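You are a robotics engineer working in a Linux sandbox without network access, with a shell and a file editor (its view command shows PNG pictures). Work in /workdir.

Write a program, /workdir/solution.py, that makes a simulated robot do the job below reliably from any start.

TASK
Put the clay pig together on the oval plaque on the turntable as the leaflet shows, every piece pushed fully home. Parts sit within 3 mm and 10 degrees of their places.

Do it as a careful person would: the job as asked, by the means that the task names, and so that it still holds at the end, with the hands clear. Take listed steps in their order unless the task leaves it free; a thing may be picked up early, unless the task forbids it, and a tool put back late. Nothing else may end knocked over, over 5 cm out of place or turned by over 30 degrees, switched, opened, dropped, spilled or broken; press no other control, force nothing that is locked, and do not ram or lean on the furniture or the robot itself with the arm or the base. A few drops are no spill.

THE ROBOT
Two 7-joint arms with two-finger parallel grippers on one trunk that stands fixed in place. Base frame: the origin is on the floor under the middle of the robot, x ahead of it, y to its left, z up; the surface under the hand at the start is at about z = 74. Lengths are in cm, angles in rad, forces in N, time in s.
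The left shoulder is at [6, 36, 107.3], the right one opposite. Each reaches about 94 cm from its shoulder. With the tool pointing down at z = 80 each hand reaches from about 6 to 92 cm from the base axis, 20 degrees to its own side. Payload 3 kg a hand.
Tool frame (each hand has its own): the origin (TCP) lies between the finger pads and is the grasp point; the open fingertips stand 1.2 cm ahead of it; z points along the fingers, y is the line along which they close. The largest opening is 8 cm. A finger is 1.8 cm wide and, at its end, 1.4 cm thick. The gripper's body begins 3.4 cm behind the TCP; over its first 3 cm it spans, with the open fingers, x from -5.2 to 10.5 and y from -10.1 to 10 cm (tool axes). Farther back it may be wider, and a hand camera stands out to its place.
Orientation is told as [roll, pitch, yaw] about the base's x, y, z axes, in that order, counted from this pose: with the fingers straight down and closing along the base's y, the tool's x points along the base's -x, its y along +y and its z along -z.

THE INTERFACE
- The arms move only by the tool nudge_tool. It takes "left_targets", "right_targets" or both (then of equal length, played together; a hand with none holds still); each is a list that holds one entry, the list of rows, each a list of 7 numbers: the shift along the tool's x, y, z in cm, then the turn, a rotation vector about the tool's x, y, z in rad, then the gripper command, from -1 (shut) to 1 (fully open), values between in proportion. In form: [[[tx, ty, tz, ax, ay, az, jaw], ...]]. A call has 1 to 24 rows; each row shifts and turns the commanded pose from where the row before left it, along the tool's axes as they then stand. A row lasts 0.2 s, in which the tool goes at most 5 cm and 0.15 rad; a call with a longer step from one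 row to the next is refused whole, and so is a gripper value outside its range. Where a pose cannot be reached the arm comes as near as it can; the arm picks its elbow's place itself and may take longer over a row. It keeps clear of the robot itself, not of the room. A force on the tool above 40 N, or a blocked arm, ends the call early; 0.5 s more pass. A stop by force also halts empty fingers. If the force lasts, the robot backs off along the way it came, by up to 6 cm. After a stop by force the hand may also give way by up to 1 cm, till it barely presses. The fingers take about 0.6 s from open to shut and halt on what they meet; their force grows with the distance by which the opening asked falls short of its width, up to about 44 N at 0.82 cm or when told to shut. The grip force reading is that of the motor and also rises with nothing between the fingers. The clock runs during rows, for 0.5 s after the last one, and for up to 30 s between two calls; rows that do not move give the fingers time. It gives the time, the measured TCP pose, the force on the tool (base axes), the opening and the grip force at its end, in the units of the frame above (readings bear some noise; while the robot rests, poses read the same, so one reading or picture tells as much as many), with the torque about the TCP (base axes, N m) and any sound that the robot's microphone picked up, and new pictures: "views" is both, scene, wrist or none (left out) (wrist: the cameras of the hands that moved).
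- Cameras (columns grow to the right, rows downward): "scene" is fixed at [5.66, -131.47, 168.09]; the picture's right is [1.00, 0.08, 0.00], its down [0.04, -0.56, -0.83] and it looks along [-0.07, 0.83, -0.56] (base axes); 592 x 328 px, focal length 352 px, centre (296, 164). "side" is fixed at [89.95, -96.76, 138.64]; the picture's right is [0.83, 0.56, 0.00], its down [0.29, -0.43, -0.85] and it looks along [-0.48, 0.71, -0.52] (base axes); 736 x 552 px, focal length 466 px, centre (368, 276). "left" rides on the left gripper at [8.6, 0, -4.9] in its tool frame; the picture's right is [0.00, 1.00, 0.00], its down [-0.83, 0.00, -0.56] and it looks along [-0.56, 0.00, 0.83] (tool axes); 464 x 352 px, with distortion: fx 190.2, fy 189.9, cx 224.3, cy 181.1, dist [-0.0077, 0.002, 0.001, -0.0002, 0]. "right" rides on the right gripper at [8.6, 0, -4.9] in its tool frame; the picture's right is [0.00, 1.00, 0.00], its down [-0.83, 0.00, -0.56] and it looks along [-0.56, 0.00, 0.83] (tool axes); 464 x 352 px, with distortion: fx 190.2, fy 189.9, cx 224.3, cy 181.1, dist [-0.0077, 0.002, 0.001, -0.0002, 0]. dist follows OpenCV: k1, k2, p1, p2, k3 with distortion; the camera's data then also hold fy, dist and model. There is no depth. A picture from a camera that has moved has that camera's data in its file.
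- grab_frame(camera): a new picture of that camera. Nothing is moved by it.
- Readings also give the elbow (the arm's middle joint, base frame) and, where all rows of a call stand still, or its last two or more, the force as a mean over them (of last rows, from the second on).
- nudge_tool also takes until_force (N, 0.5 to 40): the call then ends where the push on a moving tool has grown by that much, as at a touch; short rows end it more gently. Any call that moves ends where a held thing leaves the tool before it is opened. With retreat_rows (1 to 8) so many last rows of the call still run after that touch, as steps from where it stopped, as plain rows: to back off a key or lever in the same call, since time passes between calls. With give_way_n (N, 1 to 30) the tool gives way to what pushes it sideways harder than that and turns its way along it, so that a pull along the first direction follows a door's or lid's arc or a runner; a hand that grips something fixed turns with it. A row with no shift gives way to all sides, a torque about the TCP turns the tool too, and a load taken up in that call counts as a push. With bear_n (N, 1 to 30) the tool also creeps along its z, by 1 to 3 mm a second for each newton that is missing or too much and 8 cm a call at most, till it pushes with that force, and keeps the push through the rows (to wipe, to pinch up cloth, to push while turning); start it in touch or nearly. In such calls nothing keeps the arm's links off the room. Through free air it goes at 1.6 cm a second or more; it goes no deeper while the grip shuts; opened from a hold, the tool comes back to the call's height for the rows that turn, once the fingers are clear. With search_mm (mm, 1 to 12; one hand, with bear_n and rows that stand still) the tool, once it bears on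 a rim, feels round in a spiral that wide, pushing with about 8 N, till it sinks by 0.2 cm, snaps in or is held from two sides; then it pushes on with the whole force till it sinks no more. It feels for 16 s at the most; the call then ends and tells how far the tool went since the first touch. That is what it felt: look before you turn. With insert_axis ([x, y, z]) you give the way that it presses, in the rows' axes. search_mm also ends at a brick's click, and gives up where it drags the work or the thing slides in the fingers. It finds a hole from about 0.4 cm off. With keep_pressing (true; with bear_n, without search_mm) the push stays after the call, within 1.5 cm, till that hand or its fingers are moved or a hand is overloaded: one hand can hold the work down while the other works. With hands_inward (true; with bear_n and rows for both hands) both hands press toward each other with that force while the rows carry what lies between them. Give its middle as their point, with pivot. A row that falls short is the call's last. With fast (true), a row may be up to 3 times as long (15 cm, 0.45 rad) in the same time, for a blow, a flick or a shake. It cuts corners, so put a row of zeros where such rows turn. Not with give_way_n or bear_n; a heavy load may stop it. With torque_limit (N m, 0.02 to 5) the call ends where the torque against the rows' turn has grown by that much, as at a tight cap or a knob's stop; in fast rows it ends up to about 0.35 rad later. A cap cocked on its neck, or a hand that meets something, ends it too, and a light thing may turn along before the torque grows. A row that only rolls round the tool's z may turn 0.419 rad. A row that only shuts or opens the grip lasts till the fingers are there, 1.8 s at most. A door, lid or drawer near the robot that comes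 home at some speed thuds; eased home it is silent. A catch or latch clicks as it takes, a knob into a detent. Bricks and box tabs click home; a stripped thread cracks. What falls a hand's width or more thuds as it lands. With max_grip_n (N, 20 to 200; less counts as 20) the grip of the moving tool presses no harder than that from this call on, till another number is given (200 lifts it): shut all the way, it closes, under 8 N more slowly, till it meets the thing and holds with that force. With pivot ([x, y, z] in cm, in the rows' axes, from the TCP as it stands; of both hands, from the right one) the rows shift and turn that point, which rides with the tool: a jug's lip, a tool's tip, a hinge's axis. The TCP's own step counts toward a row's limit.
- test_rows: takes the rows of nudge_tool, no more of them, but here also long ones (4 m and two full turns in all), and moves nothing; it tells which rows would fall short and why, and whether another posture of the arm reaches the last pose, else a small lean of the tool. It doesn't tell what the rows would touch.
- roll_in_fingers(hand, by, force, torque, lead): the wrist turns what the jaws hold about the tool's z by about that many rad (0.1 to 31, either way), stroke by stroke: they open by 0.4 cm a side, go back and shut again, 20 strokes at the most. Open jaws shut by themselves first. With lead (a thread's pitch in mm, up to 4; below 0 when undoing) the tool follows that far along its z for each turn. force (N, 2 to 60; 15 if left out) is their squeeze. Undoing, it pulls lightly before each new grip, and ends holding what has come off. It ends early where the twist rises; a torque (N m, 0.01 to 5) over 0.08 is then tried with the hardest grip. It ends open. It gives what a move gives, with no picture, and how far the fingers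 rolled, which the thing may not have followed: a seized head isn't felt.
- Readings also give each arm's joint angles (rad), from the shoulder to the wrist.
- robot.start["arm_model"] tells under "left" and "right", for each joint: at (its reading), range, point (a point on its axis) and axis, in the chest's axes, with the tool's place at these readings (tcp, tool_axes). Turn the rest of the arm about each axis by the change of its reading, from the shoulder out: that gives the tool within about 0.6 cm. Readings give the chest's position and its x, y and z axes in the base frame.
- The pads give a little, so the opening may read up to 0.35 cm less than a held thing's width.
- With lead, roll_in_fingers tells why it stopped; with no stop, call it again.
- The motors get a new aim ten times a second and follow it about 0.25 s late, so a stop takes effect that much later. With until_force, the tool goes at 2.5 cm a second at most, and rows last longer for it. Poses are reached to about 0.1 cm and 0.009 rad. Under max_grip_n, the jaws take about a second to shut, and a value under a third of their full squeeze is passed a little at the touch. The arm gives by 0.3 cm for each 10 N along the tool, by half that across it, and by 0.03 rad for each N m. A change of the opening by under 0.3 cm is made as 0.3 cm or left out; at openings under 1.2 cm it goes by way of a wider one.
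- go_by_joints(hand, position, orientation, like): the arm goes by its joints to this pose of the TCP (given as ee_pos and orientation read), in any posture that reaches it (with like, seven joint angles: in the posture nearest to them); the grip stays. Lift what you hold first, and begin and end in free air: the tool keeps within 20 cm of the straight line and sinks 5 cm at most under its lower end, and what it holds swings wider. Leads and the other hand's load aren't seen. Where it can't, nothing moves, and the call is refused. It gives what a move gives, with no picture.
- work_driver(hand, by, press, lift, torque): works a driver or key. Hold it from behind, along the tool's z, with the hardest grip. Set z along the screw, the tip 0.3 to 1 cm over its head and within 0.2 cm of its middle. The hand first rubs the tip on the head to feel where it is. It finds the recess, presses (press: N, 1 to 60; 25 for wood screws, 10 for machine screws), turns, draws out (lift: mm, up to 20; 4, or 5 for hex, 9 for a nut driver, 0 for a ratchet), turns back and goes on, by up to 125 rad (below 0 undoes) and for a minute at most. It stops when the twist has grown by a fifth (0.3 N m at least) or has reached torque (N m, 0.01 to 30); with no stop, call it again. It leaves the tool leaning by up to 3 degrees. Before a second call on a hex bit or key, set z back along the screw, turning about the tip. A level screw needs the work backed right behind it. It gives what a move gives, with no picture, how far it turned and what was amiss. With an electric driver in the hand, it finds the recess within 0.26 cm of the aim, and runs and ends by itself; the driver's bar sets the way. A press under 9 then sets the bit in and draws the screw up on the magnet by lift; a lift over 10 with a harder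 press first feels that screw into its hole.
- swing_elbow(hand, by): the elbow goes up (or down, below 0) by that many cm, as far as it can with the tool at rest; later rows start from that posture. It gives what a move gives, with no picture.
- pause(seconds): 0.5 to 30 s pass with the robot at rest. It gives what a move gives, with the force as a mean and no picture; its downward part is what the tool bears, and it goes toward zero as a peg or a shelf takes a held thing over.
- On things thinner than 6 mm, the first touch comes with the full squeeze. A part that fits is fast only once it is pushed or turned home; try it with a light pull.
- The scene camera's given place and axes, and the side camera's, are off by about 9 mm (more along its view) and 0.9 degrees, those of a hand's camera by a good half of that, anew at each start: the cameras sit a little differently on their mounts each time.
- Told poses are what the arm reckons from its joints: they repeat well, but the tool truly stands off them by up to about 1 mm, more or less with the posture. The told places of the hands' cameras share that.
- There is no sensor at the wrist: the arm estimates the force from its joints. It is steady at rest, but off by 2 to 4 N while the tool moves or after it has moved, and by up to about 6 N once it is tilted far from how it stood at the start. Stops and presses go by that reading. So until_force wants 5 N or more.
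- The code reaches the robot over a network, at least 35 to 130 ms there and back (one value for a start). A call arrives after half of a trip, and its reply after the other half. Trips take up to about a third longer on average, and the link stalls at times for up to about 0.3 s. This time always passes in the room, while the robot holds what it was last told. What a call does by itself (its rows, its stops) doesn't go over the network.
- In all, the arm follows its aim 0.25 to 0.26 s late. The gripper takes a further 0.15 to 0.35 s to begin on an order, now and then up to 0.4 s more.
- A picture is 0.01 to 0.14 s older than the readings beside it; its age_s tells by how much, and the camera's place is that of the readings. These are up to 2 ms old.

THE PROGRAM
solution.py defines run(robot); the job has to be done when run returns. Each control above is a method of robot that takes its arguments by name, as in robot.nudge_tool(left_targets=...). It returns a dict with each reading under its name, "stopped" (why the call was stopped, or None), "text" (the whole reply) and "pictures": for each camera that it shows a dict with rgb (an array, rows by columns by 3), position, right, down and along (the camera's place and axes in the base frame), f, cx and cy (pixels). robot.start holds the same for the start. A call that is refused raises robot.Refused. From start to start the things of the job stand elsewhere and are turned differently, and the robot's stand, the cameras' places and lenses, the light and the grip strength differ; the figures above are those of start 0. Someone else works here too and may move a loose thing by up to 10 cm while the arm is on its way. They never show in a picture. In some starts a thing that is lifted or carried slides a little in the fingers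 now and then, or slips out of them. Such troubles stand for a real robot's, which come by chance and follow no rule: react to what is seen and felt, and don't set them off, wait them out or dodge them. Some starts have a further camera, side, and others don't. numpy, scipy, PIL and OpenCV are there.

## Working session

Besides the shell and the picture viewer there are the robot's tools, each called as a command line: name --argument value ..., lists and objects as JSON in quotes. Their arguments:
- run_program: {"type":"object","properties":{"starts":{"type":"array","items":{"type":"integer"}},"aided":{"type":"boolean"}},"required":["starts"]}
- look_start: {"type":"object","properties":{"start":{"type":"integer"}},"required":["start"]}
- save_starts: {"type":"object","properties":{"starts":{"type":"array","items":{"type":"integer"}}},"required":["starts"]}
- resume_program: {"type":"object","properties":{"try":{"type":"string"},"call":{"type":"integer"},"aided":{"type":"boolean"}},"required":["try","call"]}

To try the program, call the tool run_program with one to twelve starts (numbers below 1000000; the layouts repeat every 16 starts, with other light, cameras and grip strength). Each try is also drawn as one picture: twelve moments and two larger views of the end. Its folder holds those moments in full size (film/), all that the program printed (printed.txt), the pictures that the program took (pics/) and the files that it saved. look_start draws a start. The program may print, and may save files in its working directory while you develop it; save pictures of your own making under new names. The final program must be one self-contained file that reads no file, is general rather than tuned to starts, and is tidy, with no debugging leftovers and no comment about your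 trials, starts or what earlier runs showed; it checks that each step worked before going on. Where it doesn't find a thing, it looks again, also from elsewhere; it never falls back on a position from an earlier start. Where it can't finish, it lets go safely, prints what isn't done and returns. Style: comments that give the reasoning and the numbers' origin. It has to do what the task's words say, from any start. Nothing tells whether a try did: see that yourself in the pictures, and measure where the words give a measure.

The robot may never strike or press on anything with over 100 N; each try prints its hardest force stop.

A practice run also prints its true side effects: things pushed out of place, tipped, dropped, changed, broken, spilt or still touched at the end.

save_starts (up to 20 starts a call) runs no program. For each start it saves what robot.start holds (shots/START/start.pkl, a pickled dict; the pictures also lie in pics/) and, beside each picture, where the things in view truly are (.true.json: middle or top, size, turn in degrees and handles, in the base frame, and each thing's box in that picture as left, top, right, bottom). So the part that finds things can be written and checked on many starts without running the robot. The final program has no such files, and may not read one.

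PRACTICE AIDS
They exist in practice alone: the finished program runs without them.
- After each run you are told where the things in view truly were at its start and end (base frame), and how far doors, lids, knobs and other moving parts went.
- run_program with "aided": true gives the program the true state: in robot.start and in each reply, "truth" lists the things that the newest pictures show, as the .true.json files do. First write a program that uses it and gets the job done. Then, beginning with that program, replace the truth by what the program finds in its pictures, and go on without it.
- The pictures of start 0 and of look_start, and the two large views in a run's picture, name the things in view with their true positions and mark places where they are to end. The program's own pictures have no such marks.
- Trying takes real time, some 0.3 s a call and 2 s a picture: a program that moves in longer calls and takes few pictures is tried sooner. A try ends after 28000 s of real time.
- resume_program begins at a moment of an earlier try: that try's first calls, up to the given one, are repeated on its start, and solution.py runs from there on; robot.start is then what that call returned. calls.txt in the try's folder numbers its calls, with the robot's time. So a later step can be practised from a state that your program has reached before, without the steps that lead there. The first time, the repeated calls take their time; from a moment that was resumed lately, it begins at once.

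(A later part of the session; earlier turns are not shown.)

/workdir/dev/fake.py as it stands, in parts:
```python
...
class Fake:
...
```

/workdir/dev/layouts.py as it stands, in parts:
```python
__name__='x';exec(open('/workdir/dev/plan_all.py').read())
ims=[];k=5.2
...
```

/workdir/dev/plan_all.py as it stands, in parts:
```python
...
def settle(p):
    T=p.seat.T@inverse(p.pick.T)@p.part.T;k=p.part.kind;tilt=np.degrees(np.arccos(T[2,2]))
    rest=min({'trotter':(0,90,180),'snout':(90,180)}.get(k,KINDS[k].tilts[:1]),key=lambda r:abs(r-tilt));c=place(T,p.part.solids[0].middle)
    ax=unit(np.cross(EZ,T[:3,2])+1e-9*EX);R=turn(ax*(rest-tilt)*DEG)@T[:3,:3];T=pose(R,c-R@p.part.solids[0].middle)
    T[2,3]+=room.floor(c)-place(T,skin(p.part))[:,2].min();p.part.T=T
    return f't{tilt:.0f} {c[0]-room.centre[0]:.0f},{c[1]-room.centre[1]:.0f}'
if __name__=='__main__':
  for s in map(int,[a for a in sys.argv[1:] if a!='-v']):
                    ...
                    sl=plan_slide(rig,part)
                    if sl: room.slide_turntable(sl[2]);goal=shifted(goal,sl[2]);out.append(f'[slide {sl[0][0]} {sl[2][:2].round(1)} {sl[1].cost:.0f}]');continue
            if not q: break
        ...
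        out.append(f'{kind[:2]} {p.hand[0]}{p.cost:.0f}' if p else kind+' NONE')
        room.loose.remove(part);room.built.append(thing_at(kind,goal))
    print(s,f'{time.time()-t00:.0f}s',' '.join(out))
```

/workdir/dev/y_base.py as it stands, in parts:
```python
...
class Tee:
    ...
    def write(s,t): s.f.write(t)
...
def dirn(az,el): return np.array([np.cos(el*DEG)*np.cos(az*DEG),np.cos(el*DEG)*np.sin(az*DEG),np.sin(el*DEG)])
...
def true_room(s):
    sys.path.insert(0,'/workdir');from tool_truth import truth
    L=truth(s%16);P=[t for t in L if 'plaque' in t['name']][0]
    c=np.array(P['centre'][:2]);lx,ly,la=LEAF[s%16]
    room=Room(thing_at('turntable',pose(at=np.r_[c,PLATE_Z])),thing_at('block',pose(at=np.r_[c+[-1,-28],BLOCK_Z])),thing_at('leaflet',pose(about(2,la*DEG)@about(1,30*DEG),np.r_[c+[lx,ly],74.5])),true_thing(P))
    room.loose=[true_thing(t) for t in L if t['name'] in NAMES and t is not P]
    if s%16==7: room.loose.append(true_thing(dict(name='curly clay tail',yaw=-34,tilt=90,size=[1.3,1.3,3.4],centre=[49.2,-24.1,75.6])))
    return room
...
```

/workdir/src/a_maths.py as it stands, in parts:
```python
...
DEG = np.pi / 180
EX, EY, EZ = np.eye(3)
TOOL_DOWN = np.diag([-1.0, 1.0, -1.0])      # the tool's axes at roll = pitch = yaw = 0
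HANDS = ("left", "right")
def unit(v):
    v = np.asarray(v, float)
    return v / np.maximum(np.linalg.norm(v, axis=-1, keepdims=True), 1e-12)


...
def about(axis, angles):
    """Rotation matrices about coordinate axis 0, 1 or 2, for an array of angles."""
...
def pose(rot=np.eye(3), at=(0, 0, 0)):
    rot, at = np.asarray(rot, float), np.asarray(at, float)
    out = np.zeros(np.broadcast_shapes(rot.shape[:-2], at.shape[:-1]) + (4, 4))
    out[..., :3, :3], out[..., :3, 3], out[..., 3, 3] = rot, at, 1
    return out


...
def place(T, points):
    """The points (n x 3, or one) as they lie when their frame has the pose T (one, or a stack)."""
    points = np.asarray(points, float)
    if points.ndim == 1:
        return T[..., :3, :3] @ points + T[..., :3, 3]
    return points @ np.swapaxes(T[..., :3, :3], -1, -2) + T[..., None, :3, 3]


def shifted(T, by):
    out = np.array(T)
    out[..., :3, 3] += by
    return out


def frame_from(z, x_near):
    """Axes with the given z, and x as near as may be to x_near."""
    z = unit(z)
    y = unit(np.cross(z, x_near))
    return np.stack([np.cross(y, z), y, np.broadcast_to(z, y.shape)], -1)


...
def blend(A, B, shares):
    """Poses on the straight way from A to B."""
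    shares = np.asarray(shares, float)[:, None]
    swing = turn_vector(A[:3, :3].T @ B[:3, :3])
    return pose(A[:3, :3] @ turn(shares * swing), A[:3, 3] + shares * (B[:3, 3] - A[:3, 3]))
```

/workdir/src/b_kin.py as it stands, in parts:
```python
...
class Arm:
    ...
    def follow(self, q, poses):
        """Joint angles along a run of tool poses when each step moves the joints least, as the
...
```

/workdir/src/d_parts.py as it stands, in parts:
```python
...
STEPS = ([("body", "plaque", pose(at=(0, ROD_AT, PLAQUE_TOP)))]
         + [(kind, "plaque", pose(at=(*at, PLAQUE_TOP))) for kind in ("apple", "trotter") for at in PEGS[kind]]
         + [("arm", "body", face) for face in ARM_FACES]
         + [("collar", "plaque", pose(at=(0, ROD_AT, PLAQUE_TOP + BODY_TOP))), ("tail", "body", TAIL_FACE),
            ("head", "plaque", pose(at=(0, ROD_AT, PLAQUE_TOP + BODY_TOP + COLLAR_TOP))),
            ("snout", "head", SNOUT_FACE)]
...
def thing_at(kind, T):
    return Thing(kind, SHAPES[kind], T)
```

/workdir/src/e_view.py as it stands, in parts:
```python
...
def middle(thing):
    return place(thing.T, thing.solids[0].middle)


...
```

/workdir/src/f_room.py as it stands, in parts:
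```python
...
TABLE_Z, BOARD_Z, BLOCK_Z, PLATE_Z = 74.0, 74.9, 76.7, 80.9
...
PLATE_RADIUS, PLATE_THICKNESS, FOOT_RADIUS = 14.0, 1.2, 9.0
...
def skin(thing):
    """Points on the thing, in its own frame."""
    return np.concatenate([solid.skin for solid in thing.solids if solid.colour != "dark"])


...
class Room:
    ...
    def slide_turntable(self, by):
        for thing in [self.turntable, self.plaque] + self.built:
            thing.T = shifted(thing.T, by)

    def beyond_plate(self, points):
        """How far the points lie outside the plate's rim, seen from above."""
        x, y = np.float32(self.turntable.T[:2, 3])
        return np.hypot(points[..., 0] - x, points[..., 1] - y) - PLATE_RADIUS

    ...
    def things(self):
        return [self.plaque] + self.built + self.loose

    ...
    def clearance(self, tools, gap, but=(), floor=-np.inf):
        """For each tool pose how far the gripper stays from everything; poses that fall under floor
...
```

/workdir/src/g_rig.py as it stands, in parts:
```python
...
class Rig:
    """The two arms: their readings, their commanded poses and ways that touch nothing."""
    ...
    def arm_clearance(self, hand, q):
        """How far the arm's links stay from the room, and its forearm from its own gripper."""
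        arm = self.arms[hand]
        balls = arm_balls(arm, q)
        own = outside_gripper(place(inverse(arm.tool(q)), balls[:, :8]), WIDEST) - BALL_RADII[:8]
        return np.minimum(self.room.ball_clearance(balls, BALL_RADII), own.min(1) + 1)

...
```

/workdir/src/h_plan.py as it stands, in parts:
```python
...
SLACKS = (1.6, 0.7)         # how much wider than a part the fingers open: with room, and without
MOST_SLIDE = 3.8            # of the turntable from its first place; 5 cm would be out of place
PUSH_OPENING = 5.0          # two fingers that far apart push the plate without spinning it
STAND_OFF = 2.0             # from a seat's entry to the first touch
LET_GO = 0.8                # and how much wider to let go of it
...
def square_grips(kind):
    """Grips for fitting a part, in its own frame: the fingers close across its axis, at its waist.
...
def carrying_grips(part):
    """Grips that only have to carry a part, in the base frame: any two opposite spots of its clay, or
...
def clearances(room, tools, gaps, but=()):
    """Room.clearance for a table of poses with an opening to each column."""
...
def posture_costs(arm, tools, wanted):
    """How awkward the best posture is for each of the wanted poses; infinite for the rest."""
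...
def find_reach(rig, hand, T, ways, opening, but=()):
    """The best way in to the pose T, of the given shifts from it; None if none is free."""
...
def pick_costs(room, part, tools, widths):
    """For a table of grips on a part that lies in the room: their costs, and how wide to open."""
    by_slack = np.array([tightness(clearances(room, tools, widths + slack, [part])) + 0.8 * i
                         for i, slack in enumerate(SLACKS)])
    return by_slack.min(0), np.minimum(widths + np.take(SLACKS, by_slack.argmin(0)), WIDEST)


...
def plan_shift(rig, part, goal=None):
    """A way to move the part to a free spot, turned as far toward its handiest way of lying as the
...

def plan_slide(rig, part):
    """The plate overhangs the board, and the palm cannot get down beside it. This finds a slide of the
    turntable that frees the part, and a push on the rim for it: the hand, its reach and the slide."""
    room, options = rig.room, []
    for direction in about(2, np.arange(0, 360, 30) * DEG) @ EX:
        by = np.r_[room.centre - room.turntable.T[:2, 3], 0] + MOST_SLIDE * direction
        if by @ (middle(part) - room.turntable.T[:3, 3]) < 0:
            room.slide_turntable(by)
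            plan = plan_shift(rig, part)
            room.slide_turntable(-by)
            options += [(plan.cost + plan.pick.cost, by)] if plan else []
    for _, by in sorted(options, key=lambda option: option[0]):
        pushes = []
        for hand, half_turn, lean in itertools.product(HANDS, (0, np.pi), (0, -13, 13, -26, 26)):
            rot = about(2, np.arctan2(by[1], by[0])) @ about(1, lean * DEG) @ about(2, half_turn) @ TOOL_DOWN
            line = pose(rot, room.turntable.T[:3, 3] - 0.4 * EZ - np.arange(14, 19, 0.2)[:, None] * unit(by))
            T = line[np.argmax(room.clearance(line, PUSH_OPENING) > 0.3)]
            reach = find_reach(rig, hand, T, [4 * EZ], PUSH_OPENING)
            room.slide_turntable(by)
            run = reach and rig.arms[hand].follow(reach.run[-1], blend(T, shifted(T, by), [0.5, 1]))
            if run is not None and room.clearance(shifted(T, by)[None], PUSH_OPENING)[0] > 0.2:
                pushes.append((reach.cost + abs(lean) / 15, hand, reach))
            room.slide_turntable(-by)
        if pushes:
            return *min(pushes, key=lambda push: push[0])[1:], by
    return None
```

```bash
cd /workdir; export OPENBLAS_NUM_THREADS=1; cat > /tmp/t.py <<'E'
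exec(open('/workdir/dev/plan_all.py').read().split("if __name__")[0])
el=lambda T:f"el{np.degrees(np.arcsin(-T[2,2])):3.0f} az{np.degrees(np.arctan2(T[1,2],T[0,2])):4.0f} cam{np.degrees(np.arctan2(T[1,0],T[0,0])):4.0f} slope{np.degrees(np.arcsin(T[2,1])):4.0f}"
def setup(s,n):
  global rig,room
  rig=Rig(Fake(s));room=rig.room=true_room(s)
  for k,host,rel in STEPS[:n+1]:
    goal=[t for t in room.things() if t.kind==host][0].T@rel;room.built.append(thing_at(k,goal))
  room.built.pop();return goal
for s,n,kind,xy in ((11,7,'tail',(8.4,-23)),(0,7,'tail',(15,-3)),(14,11,'ear',(15,-6))):
    goal=setup(s,n);part=min([t for t in room.loose if t.kind==kind],key=lambda t:np.linalg.norm(middle(t)[:2]-room.centre-xy));room.loose=[part];o=''
    T,w,c=carrying_grips(part)
    for a in range(0,360,30):
        by=3.8*dirn(a,0);room.slide_turntable(by);pc,_=pick_costs(room,part,T,w);ok=np.isfinite(pc+c)
        n_r=[np.isfinite(posture_costs(rig.arms[h],T,ok)).sum() for h in HANDS];p=plan_shift(rig,part);room.slide_turntable(-by)
        if ok.any(): o+=f' {a}:{ok.sum()}/{n_r[0]}/{n_r[1]}/{"Y" if p else "n"}'
    print(s,kind,o,plan_slide(rig,part) is not None)
for s in (11,1,13):
  for n in (10,11):
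    goal=setup(s,n);room.loose=[];G,w,c=square_grips('ear');S=goal@G;cl=clearances(room,S,w+LET_GO);leans=np.repeat(np.arange(-172.5,181,7.5),7);o=''
    for h in HANDS:
        o+=' '+h+str(sorted({(int(a),int(leans[st])) for st,a in np.argwhere(cl>.05) if 44<abs(leans[st])<136 and a%2==0 and st%7>4 and find_reach(rig,h,S[st,a],[3.2*goal[:3,2]],w[a]+LET_GO)})).replace(' ','')
    print(s,n,o)
E
python3 /tmp/t.py
```

```text
11 tail  30:12/2/12/Y 60:16/4/16/Y 90:16/4/16/Y 120:16/4/16/Y 150:16/4/16/Y 180:16/4/16/Y 210:2/0/2/Y True
0 tail  210:1/0/0/n False
14 ear  60:2/0/0/n 90:23/0/0/n 120:40/0/3/n 150:52/0/8/n 180:51/0/6/n 210:43/0/4/n 240:28/0/0/n 270:10/0/0/n False
11 10  left[(0,-90),(0,-82),(0,-75),(0,-67),(0,-60),(0,-52),(0,-45),(2,45),(2,52),(2,60),(2,67),(2,75),(2,82),(2,90)] right[(0,-90),(0,-82),(0,-75),(0,-67),(0,-45),(0,45),(0,52),(0,60),(0,67),(2,-67),(2,-60),(2,-52),(2,-45),(2,45),(2,67),(2,75),(2,82),(2,90)]
11 11  left[(0,-90),(0,-82),(0,-75),(0,-67),(0,-45),(0,45),(0,52),(0,60),(0,67),(2,-67),(2,-60),(2,-52),(2,-45),(2,45),(2,67),(2,75),(2,82),(2,90)] right[(0,-90),(0,-82),(0,-75),(0,-67),(0,-60),(0,-52),(0,-45),(2,45),(2,52),(2,60),(2,67),(2,75),(2,82),(2,90)]
1 10  left[(0,-90),(0,-82),(0,-75),(0,-67),(0,-60),(0,-52),(0,-45),(2,45),(2,52),(2,60),(2,67),(2,75),(2,82),(2,90)] right[(0,-90),(0,-82),(0,-52),(0,-45),(0,45),(0,52),(0,60),(0,67),(0,75),(2,-75),(2,-67),(2,-60),(2,-52),(2,-45),(2,45),(2,52),(2,82),(2,90)]
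1 11  left[(0,-90),(0,-82),(0,-75),(0,-67),(0,-60),(0,-52),(0,-45),(0,45),(0,52),(0,60),(2,-60),(2,-52),(2,-45),(2,45),(2,52),(2,60),(2,67),(2,75),(2,82),(2,90)] right[(0,-90),(0,-82),(0,-75),(0,-67),(0,-60),(0,-52),(0,-45),(2,45),(2,52),(2,60),(2,67),(2,75),(2,82),(2,90)]
13 10  left[(0,-90),(0,-82),(0,-75),(0,-67),(0,-60),(0,-52),(0,-45),(2,45),(2,52),(2,60),(2,67),(2,75),(2,82),(2,90)] right[(0,-90),(0,-82),(0,-52),(0,-45),(0,45),(0,52),(0,60),(0,67),(0,75),(2,-75),(2,-67),(2,-60),(2,-52),(2,-45),(2,45),(2,52),(2,82),(2,90)]
13 11  left[(0,-90),(0,-82),(0,-75),(0,-67),(0,-60),(0,-52),(0,-45),(0,45),(0,52),(0,60),(2,-60),(2,-52),(2,-45),(2,45),(2,52),(2,60),(2,67),(2,75),(2,82),(2,90)] right[(0,-90),(0,-82),(0,-75),(0,-67),(0,-60),(0,-52),(0,-45),(2,45),(2,52),(2,60),(2,67),(2,75),(2,82),(2,90)]
```

```bash
cd /workdir; export OPENBLAS_NUM_THREADS=1
python3 - <<'E'
s=open('src/h_plan.py').read()
a=s.index('def plan_slide')
s=s[:a]+'''def plan_push(rig, by):
    """A push on the plate's rim that slides the turntable by that much: the hand and its reach."""
    room, pushes = rig.room, []
    for hand, half_turn, lean in itertools.product(HANDS, (0, np.pi), (0, -13, 13, -26, 26)):
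        rot = about(2, np.arctan2(by[1], by[0])) @ about(1, lean * DEG) @ about(2, half_turn) @ TOOL_DOWN
        line = pose(rot, room.turntable.T[:3, 3] - 0.4 * EZ - np.arange(14, 19, 0.1)[:, None] * unit(by))
        T = line[np.argmax(room.clearance(line, PUSH_OPENING) > PUSH_PLAY - 0.2)]
        reach = find_reach(rig, hand, T, [4 * EZ], PUSH_OPENING)
        room.slide_turntable(by)
        run = reach and rig.arms[hand].follow(reach.run[-1], blend(T, shifted(T, by), [0.5, 1]))
        if run is not None and min(room.clearance(shifted(T, by)[None], PUSH_OPENING)[0],
                                   rig.arm_clearance(hand, run[-1:])[0]) > 0.2:
            pushes.append((reach.cost + abs(lean) / 15, hand, reach))
        room.slide_turntable(-by)
    return min(pushes, key=lambda push: push[0])[1:] if pushes else None


def plan_slide(rig, part):
    """The plate overhangs the board, and the palm cannot get down beside it. This finds a slide of the
    turntable that frees the part, leaving its foot on the board and clear of the other things."""
    room, options = rig.room, []
    for length, direction in itertools.product((4, 7), about(2, np.arange(0, 360, 30) * DEG) @ EX):
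        by = np.r_[room.centre - room.turntable.T[:2, 3], 0] + length * direction
        if by @ (middle(part) - room.turntable.T[:3, 3]) > 0 or not plan_push(rig, by):
            continue
        room.slide_turntable(by)
        loose, room.loose = room.loose, [part]
        points = np.concatenate([place(thing.T, skin(thing)) for thing in loose + [room.block]])
        under = room.beyond_plate(points) + (PLATE_RADIUS - FOOT_RADIUS) * (points[:, 2] < PLATE_Z - PLATE_THICKNESS - 0.3)
        plan = under.min() > 1 and plan_shift(rig, part)
        room.loose = loose
        room.slide_turntable(-by)
        options += [(plan.cost + 2 * plan.pick.cost + length / 2, by)] if plan else []
    return min(options, key=lambda option: option[0])[1] if options else None
'''
s=s.replace("MOST_SLIDE = 3.8            # of the turntable from its first place; 5 cm would be out of place\n","")
s=s.replace("STAND_OFF = 2.0 ","PUSH_PLAY = 0.6             # between them and its rim as they come down\nSTAND_OFF = 2.0 ")
open('src/h_plan.py','w').write(s)
s=open('dev/plan_all.py').read()
s=s.replace("if sl: room.slide_turntable(sl[2]);goal=shifted(goal,sl[2]);out.append(f'[slide {sl[0][0]} {sl[2][:2].round(1)} {sl[1].cost:.0f}]');continue","if sl is not None: room.slide_turntable(sl);goal=shifted(goal,sl);out.append(f'[slide {sl[:2].round(1)} {time.time()-t:.0f}s]');continue")
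s=s.replace("        room.loose.remove(part);room.built.append(thing_at(kind,goal))","        room.loose.remove(part);room.built.append(thing_at(kind,goal));by=np.r_[room.centre-room.turntable.T[:2,3],0]\n        if abs(by).max()>1: out.append('[back]' if plan_push(rig,by) else '[NOBACK]');room.slide_turntable(by)")
s=s.replace("T=pose(R,c-R@p.part.solids[0].middle)","R=frame_from(R[:,2],np.cross(R[:,2],EZ)) if k=='ear' else R;T=pose(R,c-R@p.part.solids[0].middle)")
open('dev/plan_all.py','w').write(s)
E
(python3 dev/plan_all.py 0 4 > /tmp/a.txt 2>&1 &) ; python3 dev/plan_all.py 11 14 7; sleep 5; cat /tmp/a.txt
```

```text
11 35s bo l3 ap l3 tr l5 [tr l1 t0 -9,26] tr r6 ar r8 ar r9 co l6 [slide [2.  3.5] 8s] [ea r1 t90 21,-21] [ta r1 t90 2,-26] ta l10 [back] he l1 sn r6 ea r10 [ea r1 t98 21,-21] ea r10 ha r4
14 34s bo l4 ap l3 tr l5 tr l7 ar l9 [ar r1 t90 3,-28] ar r10 co l6 ta r10 he l1 sn r6 ea r12 [slide [-6.1  3.5] 8s] ea r12 [back] [ha r0 t106 -4,-28] ha r13
7 36s bo l4 ap l4 tr l6 [tr l1 t0 -12,26] tr l6 ar l9 [ar r1 t90 0,-32] ar r10 co l6 [ta r1 t90 -3,-32] ta r10 he l0 sn r8 [ea r1 t90 21,-30] ea r10 [slide [0. 4.] 9s] [ea r1 t90 21,-27] ea r10 [back] ha r5
0 41s bo l4 ap l3 tr l5 [slide [-3.5 -2. ] 8s] [tr l1 t0 2,24] tr l6 [back] ar l3 ar r9 co l7 tail NONE he l1 [sn r2 t108 -2,-26] sn r7 ea r10 ea r10 ha r3
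4 62s bo l5 ap l3 tr l5 tr l6 ar r10 [ar r1 t90 1,-30] ar r10 [slide [-3.5 -2. ] 10s] co l8 [back] [ta r1 t90 2,-32] [ta r1 t90 2,-32] [ta r0 t90 -2,-28] ta l12 he l0 snout NONE ea r7 ea r10 ha r5
```

```bash
cd /workdir; ls; wc -l src/*.py dev/*.py
```

```text
__pycache__
build_x
dev
fakerun
lastlog
log.txt
pics
runs
shots
solution.py
src
start0
tool_truth.py
v
   102 src/a_maths.py
    89 src/b_kin.py
    87 src/c_solid.py
   107 src/d_parts.py
   221 src/e_view.py
   170 src/f_room.py
   192 src/g_rig.py
   298 src/h_plan.py
    84 src/i_scene.py
    92 src/j_eyes.py
   229 src/k_find.py
    47 src/m_job.py
    62 dev/base.py
    40 dev/cal1.py
    17 dev/e1.py
     5 dev/e10.py
    11 dev/e2.py
    20 dev/e3.py
    33 dev/e4.py
    25 dev/e5.py
    21 dev/e6.py
    11 dev/e7.py
    14 dev/e8.py
    14 dev/e9.py
    39 dev/env.py
    49 dev/fake.py
    34 dev/geo.py
    10 dev/hard.py
     9 dev/lay2.py
    20 dev/layouts.py
    45 dev/meas1.py
    22 dev/mk_tape.py
     6 dev/mont.py
    17 dev/ortho0.py
    41 dev/plan_all.py
    36 dev/sf1.py
    26 dev/sf2.py
    73 dev/shapefit.py
    20 dev/sph.py
    20 dev/t_find.py
    19 dev/t_kin.py
    55 dev/x_base.py
    44 dev/y_base.py
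  2576 total
```

```bash
cd /workdir; cat src/a_maths.py src/b_kin.py src/c_solid.py src/d_parts.py
```

```text
import functools
import itertools
from dataclasses import dataclass, field

import cv2
import numpy as np
from scipy import interpolate, linalg, ndimage, optimize
from scipy.sparse.csgraph import shortest_path
from scipy.spatial import ConvexHull
from scipy.spatial.transform import Rotation

# ----------------------------------------------------------------------------------------------
# Poses: 4 x 4 matrices, cm and rad
# ----------------------------------------------------------------------------------------------
DEG = np.pi / 180
EX, EY, EZ = np.eye(3)
TOOL_DOWN = np.diag([-1.0, 1.0, -1.0])      # the tool's axes at roll = pitch = yaw = 0
HANDS = ("left", "right")


def unit(v):
    v = np.asarray(v, float)
    return v / np.maximum(np.linalg.norm(v, axis=-1, keepdims=True), 1e-12)


def grid(*axes):
    """All combinations of the values on the axes, one to a row."""
    return np.stack(np.meshgrid(*axes, indexing="ij"), -1).reshape(-1, len(axes))


def turn(vector):
    return Rotation.from_rotvec(np.asarray(vector, float)).as_matrix()


def turn_vector(matrix):
    return Rotation.from_matrix(matrix).as_rotvec()


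def about(axis, angles):
    """Rotation matrices about coordinate axis 0, 1 or 2, for an array of angles."""
    angles = np.asarray(angles, float)
    i, j = (axis + 1) % 3, (axis + 2) % 3
    out = np.zeros(angles.shape + (3, 3))
    out[..., axis, axis] = 1
    out[..., i, i] = out[..., j, j] = np.cos(angles)
    out[..., j, i] = np.sin(angles)
    out[..., i, j] = -out[..., j, i]
    return out


def pose(rot=np.eye(3), at=(0, 0, 0)):
    rot, at = np.asarray(rot, float), np.asarray(at, float)
    out = np.zeros(np.broadcast_shapes(rot.shape[:-2], at.shape[:-1]) + (4, 4))
    out[..., :3, :3], out[..., :3, 3], out[..., 3, 3] = rot, at, 1
    return out


def inverse(T):
    rot = np.swapaxes(T[..., :3, :3], -1, -2)
    return pose(rot, -(rot @ T[..., :3, 3:])[..., 0])


def place(T, points):
    """The points (n x 3, or one) as they lie when their frame has the pose T (one, or a stack)."""
    points = np.asarray(points, float)
    if points.ndim == 1:
        return T[..., :3, :3] @ points + T[..., :3, 3]
    return points @ np.swapaxes(T[..., :3, :3], -1, -2) + T[..., None, :3, 3]


def shifted(T, by):
    out = np.array(T)
    out[..., :3, 3] += by
    return out


def frame_from(z, x_near):
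    """Axes with the given z, and x as near as may be to x_near."""
    z = unit(z)
    y = unit(np.cross(z, x_near))
    return np.stack([np.cross(y, z), y, np.broadcast_to(z, y.shape)], -1)


def angle_between(a, b):
    return np.arccos(np.clip(np.sum(unit(a) * unit(b), -1), -1, 1))


def turn_between(A, B):
    return np.arccos(np.clip((np.sum(A[..., :3, :3] * B[..., :3, :3], (-1, -2)) - 1) / 2, -1, 1))


def wrap(angle):
    return (angle + np.pi) % (2 * np.pi) - np.pi


def blend(A, B, shares):
    """Poses on the straight way from A to B."""
    shares = np.asarray(shares, float)[:, None]
    swing = turn_vector(A[:3, :3].T @ B[:3, :3])
    return pose(A[:3, :3] @ turn(shares * swing), A[:3, 3] + shares * (B[:3, 3] - A[:3, 3]))


# ----------------------------------------------------------------------------------------------
# The arms' kinematics. The lengths are those of robot.start["arm_model"] with all joints at zero,
# where the arm stands straight up and its joints turn about z, y, z, y, z, y, z.
# ----------------------------------------------------------------------------------------------
UPPER_ARM = np.array([8.25, 0, 31.6])       # shoulder to elbow
FOREARM = np.array([-8.25, 0, 38.4])        # elbow to wrist
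WRIST_TO_TCP = np.array([-8.8, 0, 20.7])
JOINT_MARGIN = 0.12                         # kept from each joint's end, so that short moves still fit


class Arm:
    def __init__(self, hand, start):
        model = start["arm_model"][hand]
        self.hand = hand
        self.side = 1 if hand == "left" else -1
        self.shoulder = np.add(start["chest position"], model["point"][0])
        self.sign = np.where(np.arange(7) % 2, 1, np.sign(model["axis"][0][2]))
        self.low, self.high = np.array(model["range"]).T

    def links(self, q):
        """The frames of the elbow, the forearm's end, the wrist and the tool, for joint angles q."""
        a = np.asarray(q) * self.sign
        upper = about(2, a[..., 0]) @ about(1, a[..., 1]) @ about(2, a[..., 2])
        lower = upper @ about(1, a[..., 3])
        twisted = lower @ about(2, a[..., 4])
        wrist = twisted @ about(1, a[..., 5])
        elbow_at = self.shoulder + upper @ UPPER_ARM
        wrist_at = elbow_at + lower @ FOREARM
        return (pose(lower, elbow_at), pose(twisted, wrist_at), pose(wrist, wrist_at),
                pose(wrist @ about(2, a[..., 6]), wrist_at + wrist @ WRIST_TO_TCP))

    def tool(self, q):
        return self.links(q)[3]

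    def postures(self, T, samples=110):
        """All joint angles that give the tool the pose T. With the last joint fixed the rest
        follows in closed form, so that joint is stepped through its range."""
        last = np.linspace(self.low[6], self.high[6], samples) * self.sign[6]
        wrist = T[:3, :3] @ about(2, -last)
        reach = T[:3, 3] - wrist @ WRIST_TO_TCP - self.shoulder
        upper, fore = np.linalg.norm(UPPER_ARM), np.linalg.norm(FOREARM)
        cosine = (np.sum(reach ** 2, 1) - upper ** 2 - fore ** 2) / (2 * upper * fore)
        bend = (np.arccos(np.clip(cosine, -1, 1)) + np.arctan2(UPPER_ARM[0], UPPER_ARM[2])
                - np.arctan2(FOREARM[0], FOREARM[2]))
        in_forearm = about(1, -bend) @ UPPER_ARM + FOREARM
        in_wrist = np.einsum("nji,nj->ni", wrist, reach)
        sine = -in_wrist[:, 1] / np.minimum(in_forearm[:, 0], -1e-6)
        keep = np.flatnonzero((np.abs(cosine) < 0.985) & (np.abs(sine) < 1))   # never quite stretched
        twist = np.arcsin(sine[keep])
        twist, keep = np.r_[twist, wrap(np.pi - twist)], np.r_[keep, keep]
        nod = wrap(np.arctan2(in_forearm[keep, 0] * np.cos(twist), in_forearm[keep, 2])
                   - np.arctan2(in_wrist[keep, 0], in_wrist[keep, 2]))
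        r = wrist[keep] @ about(1, -nod) @ about(2, -twist) @ about(1, -bend[keep])
        lean = np.arccos(np.clip(r[:, 2, 2], -1, 1))
        first, third = np.arctan2(r[:, 1, 2], r[:, 0, 2]), np.arctan2(r[:, 2, 1], -r[:, 2, 0])
        rest = np.c_[bend[keep], twist, nod, last[keep]]
        q = np.r_[np.c_[first, lean, third, rest],
                  np.c_[wrap(first + np.pi), -lean, wrap(third + np.pi), rest]] * self.sign
        return q[np.all((q > self.low + JOINT_MARGIN) & (q < self.high - JOINT_MARGIN), 1)]

    def awkwardness(self, q):
        """Small for an elbow that stands up over the line from shoulder to wrist, for an arm that is
        not stretched and for joints far from their ends."""
        room = np.minimum(q - self.low, self.high - q)
        return (0.5 * q[..., 0] ** 2 + 0.8 * q[..., 2] ** 2 + 0.3 * q[..., 4] ** 2
                + 6 * np.sum(np.maximum(0.5 - room, 0) ** 2, -1)
                + 6 * np.maximum(1.15 - q[..., 3], 0) ** 2)

    def follow(self, q, poses):
        """Joint angles along a run of tool poses when each step moves the joints least, as the
        robot's own straight moves roughly do; None where that leaves the joints' ranges."""
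        out = []
        for T in poses:
            for _ in range(8):
                near = self.tool(q + np.r_[np.zeros((1, 7)), 1e-4 * np.eye(7)])
                miss = np.c_[(T[:3, 3] - near[:, :3, 3]) / 30,
                             turn_vector(T[:3, :3] @ np.swapaxes(near[:, :3, :3], 1, 2))]
                if np.linalg.norm(miss[0]) < 1e-3:
                    break
                slope = (miss[0] - miss[1:]).T / 1e-4
                q = q + slope.T @ np.linalg.solve(slope @ slope.T + 1e-4 * np.eye(6), miss[0])
            else:
                return None
            if np.any(q < self.low + 0.03) or np.any(q > self.high - 0.03) or q[3] < 0.7:
                return None
            out.append(q)
        return np.array(out)


# ----------------------------------------------------------------------------------------------
# Shapes: every thing is a few convex solids, each of one colour
# ----------------------------------------------------------------------------------------------
def skin_of(triangles, spacing):
    """Points on the triangles, one to each cell of a grid that fine."""
    n = int(np.linalg.norm(triangles - np.roll(triangles, 1, 1), axis=2).max() / spacing) + 1
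    shares = np.array([(i, j, n - i - j) for i in range(n + 1) for j in range(n + 1 - i)]) / n
    points = np.r_[triangles.reshape(-1, 3), (shares @ triangles).reshape(-1, 3)]
    return points[np.unique(np.round(points / spacing), axis=0, return_index=True)[1]].astype(np.float32)


class Solid:
    def __init__(self, points, colour):
        hull = ConvexHull(points)
        self.points, self.colour = np.asarray(points, float)[hull.vertices], colour
        self.planes = np.unique(hull.equations.round(5), axis=0).astype(np.float32)
        self.middle = (self.points.min(0) + self.points.max(0)) / 2
        self.radius = np.linalg.norm(self.points - self.middle, axis=1).max()
        self.skin = skin_of(hull.points[hull.simplices], 0.3 if self.radius < 6 else 0.6)

    def outside(self, points):
        """Roughly how far the points lie outside it; below zero inside."""
        return (points @ self.planes[:, :3].T + self.planes[:, 3]).max(-1)

    def entry(self, origin, rays):
        """How far along each unit ray from origin the solid begins; infinite where it is missed."""
        out = np.full(len(rays), np.inf)
        along = rays @ (self.middle - origin)
        hits = np.flatnonzero(np.sum((self.middle - origin) ** 2) - along ** 2 < self.radius ** 2)
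        depths = -np.float32(self.planes[:, :3] @ origin + self.planes[:, 3])
        for near in np.array_split(hits, len(hits) * len(depths) // 100000 + 1) if len(hits) else ():
            slope = np.float32(rays[near]) @ self.planes[:, :3].T
            t = depths / np.where(slope == 0, 1e-12, slope)
            first, last = np.where(slope < 0, t, -np.inf).max(1), np.where(slope >= 0, t, np.inf).min(1)
            out[near] = np.where((first < last) & (last > 0), first, np.inf)
        return out


def lathe(profile, stretch=1.0, sides=28, rings=0):
    """Points of a shape turned about z from (height, radius) pairs; stretch scales its y."""
    z, r = np.array(profile, float).T
    if rings:
        steps = np.linspace(0, len(z) - 1, rings)
        z, r = interpolate.CubicSpline(np.arange(len(z)), np.c_[z, r])(steps).T
    a = 2 * np.pi * np.arange(sides) / sides
    return np.stack([np.outer(r, np.cos(a)), stretch * np.outer(r, np.sin(a)),
                     np.outer(z, np.ones(sides))], -1).reshape(-1, 3)


def ball(at, radii):
    a = np.linspace(0.15, np.pi - 0.15, 7)
    return lathe(np.c_[np.cos(a), np.sin(a)], sides=12) * radii * 1.015 + at


def box(low, high):
    return np.array(list(itertools.product(*zip(low, high))), float)


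def cut(points, faces):
    """The points, with those beyond the faces (poses, z outward) drawn in toward the middle."""
    centre = points.mean(0)
    for face in faces:
        over = (points - centre) @ face[:3, 2] / ((face[:3, 3] - centre) @ face[:3, 2])
        points = centre + (points - centre) / np.maximum(over, 1)[:, None]
    return points


def mark(face, radius, stretch=1.0, sides=14):
    """A dark spot on a face: the mouth of a hole or a painted mark."""
    return Solid(place(face, lathe([(0, radius), (0.03, radius)], stretch, sides)), "dark")


def face_at(at, azimuth, elevation):
    """A face of the pig, which looks along -y; azimuth 90 is its +x side (degrees). The face's z
    points outward and its x lies level, or across the pig where it faces sideways or up."""
    a, e = azimuth * DEG, elevation * DEG
    out = np.array([np.sin(a) * np.cos(e), -np.cos(a) * np.cos(e), np.sin(e)])
    return pose(frame_from(out, EX), at)


@dataclass(eq=False)
class Thing:
    kind: str
    solids: list
    T: np.ndarray


# ----------------------------------------------------------------------------------------------
# The kit. Sizes are the parts' outlines as the hand cameras show them; profiles are (height,
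# radius). A part's origin is the middle of the face that it sits on, its z points away from that
# face, and the pig looks along -y.
# ----------------------------------------------------------------------------------------------
DOWEL = 1.22                # how far dowels and pegs stand out
DOWEL_RADIUS = 0.275
HOLE_RADIUS = 0.29
PLAQUE_TOP, ROD_TOP, ROD_AT = 1.32, 10.0, 1.2
BODY_TOP, COLLAR_TOP, HEAD_TOP = 5.51, 1.155, 4.68
PEGS = {"trotter": [(2.62, -3.62), (-2.62, -3.62)], "apple": [(5.74, 0)]}
ARM_FACES = [face_at((s * 1.70, -1.58, 3.63), s * 46, 25.5) for s in (1, -1)]
TAIL_FACE = face_at((0, 2.6, 1.8), 180, 18)
EAR_FACES = [face_at((s * 1.945, 0, 3.81), s * 90, 41) for s in (1, -1)]
SNOUT_FACE = face_at((0, -2.37, 2.17), 0, 20)
HAT_FACE = pose(at=(0, 0, HEAD_TOP))
UNDERSIDE = pose(about(0, np.pi))


def rounded(profile, stretch=1.0, sides=28):
    return lathe(profile, stretch, sides, rings=2 * len(profile) - 1)


def pin(foot, tip):
    """A dowel or peg on the z axis, chamfered at its tip."""
    shoulder = tip - 0.19 * np.sign(tip - foot)
    return lathe([(foot, DOWEL_RADIUS), (shoulder, DOWEL_RADIUS), (tip, DOWEL_RADIUS - 0.125)], sides=16)


def make_shapes():
    dowel = Solid(pin(0, -DOWEL), "wood")
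    torso = cut(rounded([(0, 1.85), (0.6, 2.49), (1.4, 2.77), (2.3, 2.79), (3.3, 2.70), (4.4, 2.35),
                         (BODY_TOP, 1.58)], sides=48), ARM_FACES)
    head_faces = EAR_FACES + [SNOUT_FACE, HAT_FACE]
    skull = cut(rounded([(0, 1.55), (0.5, 2.09), (1.2, 2.53), (2.1, 2.73), (3.1, 2.585), (4.0, 2.16),
                         (HEAD_TOP + 0.02, 1.23)], sides=48), head_faces)
    rod = np.r_[box((-0.4, -0.4, PLAQUE_TOP), (0.4, 0.4, ROD_TOP - 0.25)),
                box((-0.17, -0.17, ROD_TOP - 0.1), (0.17, 0.17, ROD_TOP))]
    return {
        "plaque": [Solid(lathe([(0, 7.93), (PLAQUE_TOP - 0.35, 7.93), (PLAQUE_TOP, 7.63)], 0.784, 48), "cream"),
                   Solid(rod + (0, ROD_AT, 0), "wood")]
        + [Solid(pin(0, 1.27) + (*at, PLAQUE_TOP), "wood") for at in PEGS["trotter"] + PEGS["apple"]],
        "body": [Solid(cut(torso, [TAIL_FACE]), "clay"),
                 Solid(torso[(torso[:, 2] > 3.7) & (torso[:, 1] > 0)], "clay"),
                 mark(pose(about(2, np.pi / 4), (0, 0, BODY_TOP)), 0.594, sides=4)]
        + [mark(face, HOLE_RADIUS) for face in ARM_FACES + [TAIL_FACE]],
        "head": [Solid(skull, "clay")] + [mark(face, HOLE_RADIUS) for face in head_faces]
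        + [Solid(ball((s * 1.147, -2.05, 3.6), 0.235), "dark") for s in (1, -1)],
        "collar": [Solid(rounded([(0, 1.79), (0.58, 2.1), (COLLAR_TOP, 1.875)]), "red"),
                   mark(pose(at=(0, 0, COLLAR_TOP)), 0.63), mark(UNDERSIDE, 0.63)],
        "apple": [Solid(rounded([(0, 0.86), (0.4, 1.09), (1.0, 1.29), (1.6, 1.32), (2.16, 1.1), (2.43, 0.6),
                                 (2.5, 0.05)]), "red"),
                  Solid(ball((0, 0, 2.62), (0.13, 0.13, 0.35)), "dark"), mark(UNDERSIDE, HOLE_RADIUS)],
        "trotter": [Solid(rounded([(0, 0.9), (0.4, 1.12), (0.9, 1.21), (1.4, 1.15), (1.9, 0.86), (2.12, 0.42),
                                   (2.2, 0.03)], 1.364), "clay"), mark(UNDERSIDE, HOLE_RADIUS)],
        "arm": [Solid(rounded([(0, 0.70), (0.7, 0.83), (1.5, 0.865), (2.1, 0.83), (2.69, 0.68), (2.94, 0.35),
                               (3.04, 0.03)]), "clay"), dowel],
        "ear": [Solid(rounded([(0, 0.856), (0.4, 1.02), (0.9, 1.09), (1.5, 0.99), (2.1, 0.67), (2.72, 0.17)],
                              0.55), "clay"), dowel],
        "snout": [Solid(rounded([(0, 1.04), (0.73, 1.146), (1.46, 1.01)]), "clay"), dowel]
        + [mark(pose(at=(s * 0.42, 0, 1.46)), 0.2, 1.45) for s in (1, -1)],
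        "tail": [Solid(lathe([(0, 0.65), (2.19, 0.667)]), "clay"), dowel],
        "hat": [Solid(rounded([(0, 0.90), (0.5, 0.90), (1.1, 0.85), (1.7, 0.70), (2.4, 0.45)]), "red"), dowel,
                Solid(lathe([(2.4, 0.45), (2.8, 0.2)]), "red"), Solid(ball((0, 0, 2.99), 0.28), "white")],
    }


SHAPES = make_shapes()


@dataclass
class Kind:
    waist: float            # the height at which the part is widest, and so is gripped
    width: float            # across x there
    depth: float            # across y there
    turns: int              # in how many turns about z it looks the same; 0 for a round part
    stroke: float           # how far it slides from the first touch till it is home
    tilts: tuple            # degrees from upright at which it rests on a top; the first is the handiest


KINDS = {
    "body": Kind(2.9, 5.5, 5.5, 1, ROD_TOP - PLAQUE_TOP, (0,)),
    "apple": Kind(1.35, 2.6, 2.6, 0, 1.27, (0,)),
    "trotter": Kind(1.0, 2.35, 3.2, 1, 1.27, (0, 180)),
    "arm": Kind(1.5, 1.68, 1.68, 0, DOWEL, (90, 0)),
    "collar": Kind(0.6, 4.1, 4.1, 0, ROD_TOP - PLAQUE_TOP - BODY_TOP, (0,)),
    "tail": Kind(1.5, 1.35, 1.35, 0, DOWEL, (90, 0)),
    "head": Kind(2.15, 5.35, 5.35, 1, ROD_TOP - PLAQUE_TOP - BODY_TOP - COLLAR_TOP, (0,)),
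    "snout": Kind(0.73, 2.25, 2.25, 2, DOWEL, (90, 0, 180)),
    "ear": Kind(0.95, 2.13, 1.2, 2, DOWEL, (90, 0)),
    "hat": Kind(0.9, 1.8, 1.8, 0, DOWEL, (106, 0)),
}

# The leaflet's order: each part's kind, the part that takes it, and its place on that one.
STEPS = ([("body", "plaque", pose(at=(0, ROD_AT, PLAQUE_TOP)))]
         + [(kind, "plaque", pose(at=(*at, PLAQUE_TOP))) for kind in ("apple", "trotter") for at in PEGS[kind]]
         + [("arm", "body", face) for face in ARM_FACES]
         + [("collar", "plaque", pose(at=(0, ROD_AT, PLAQUE_TOP + BODY_TOP))), ("tail", "body", TAIL_FACE),
            ("head", "plaque", pose(at=(0, ROD_AT, PLAQUE_TOP + BODY_TOP + COLLAR_TOP))),
            ("snout", "head", SNOUT_FACE)]
         + [("ear", "head", face) for face in EAR_FACES] + [("hat", "head", HAT_FACE)])


def thing_at(kind, T):
    return Thing(kind, SHAPES[kind], T)
```

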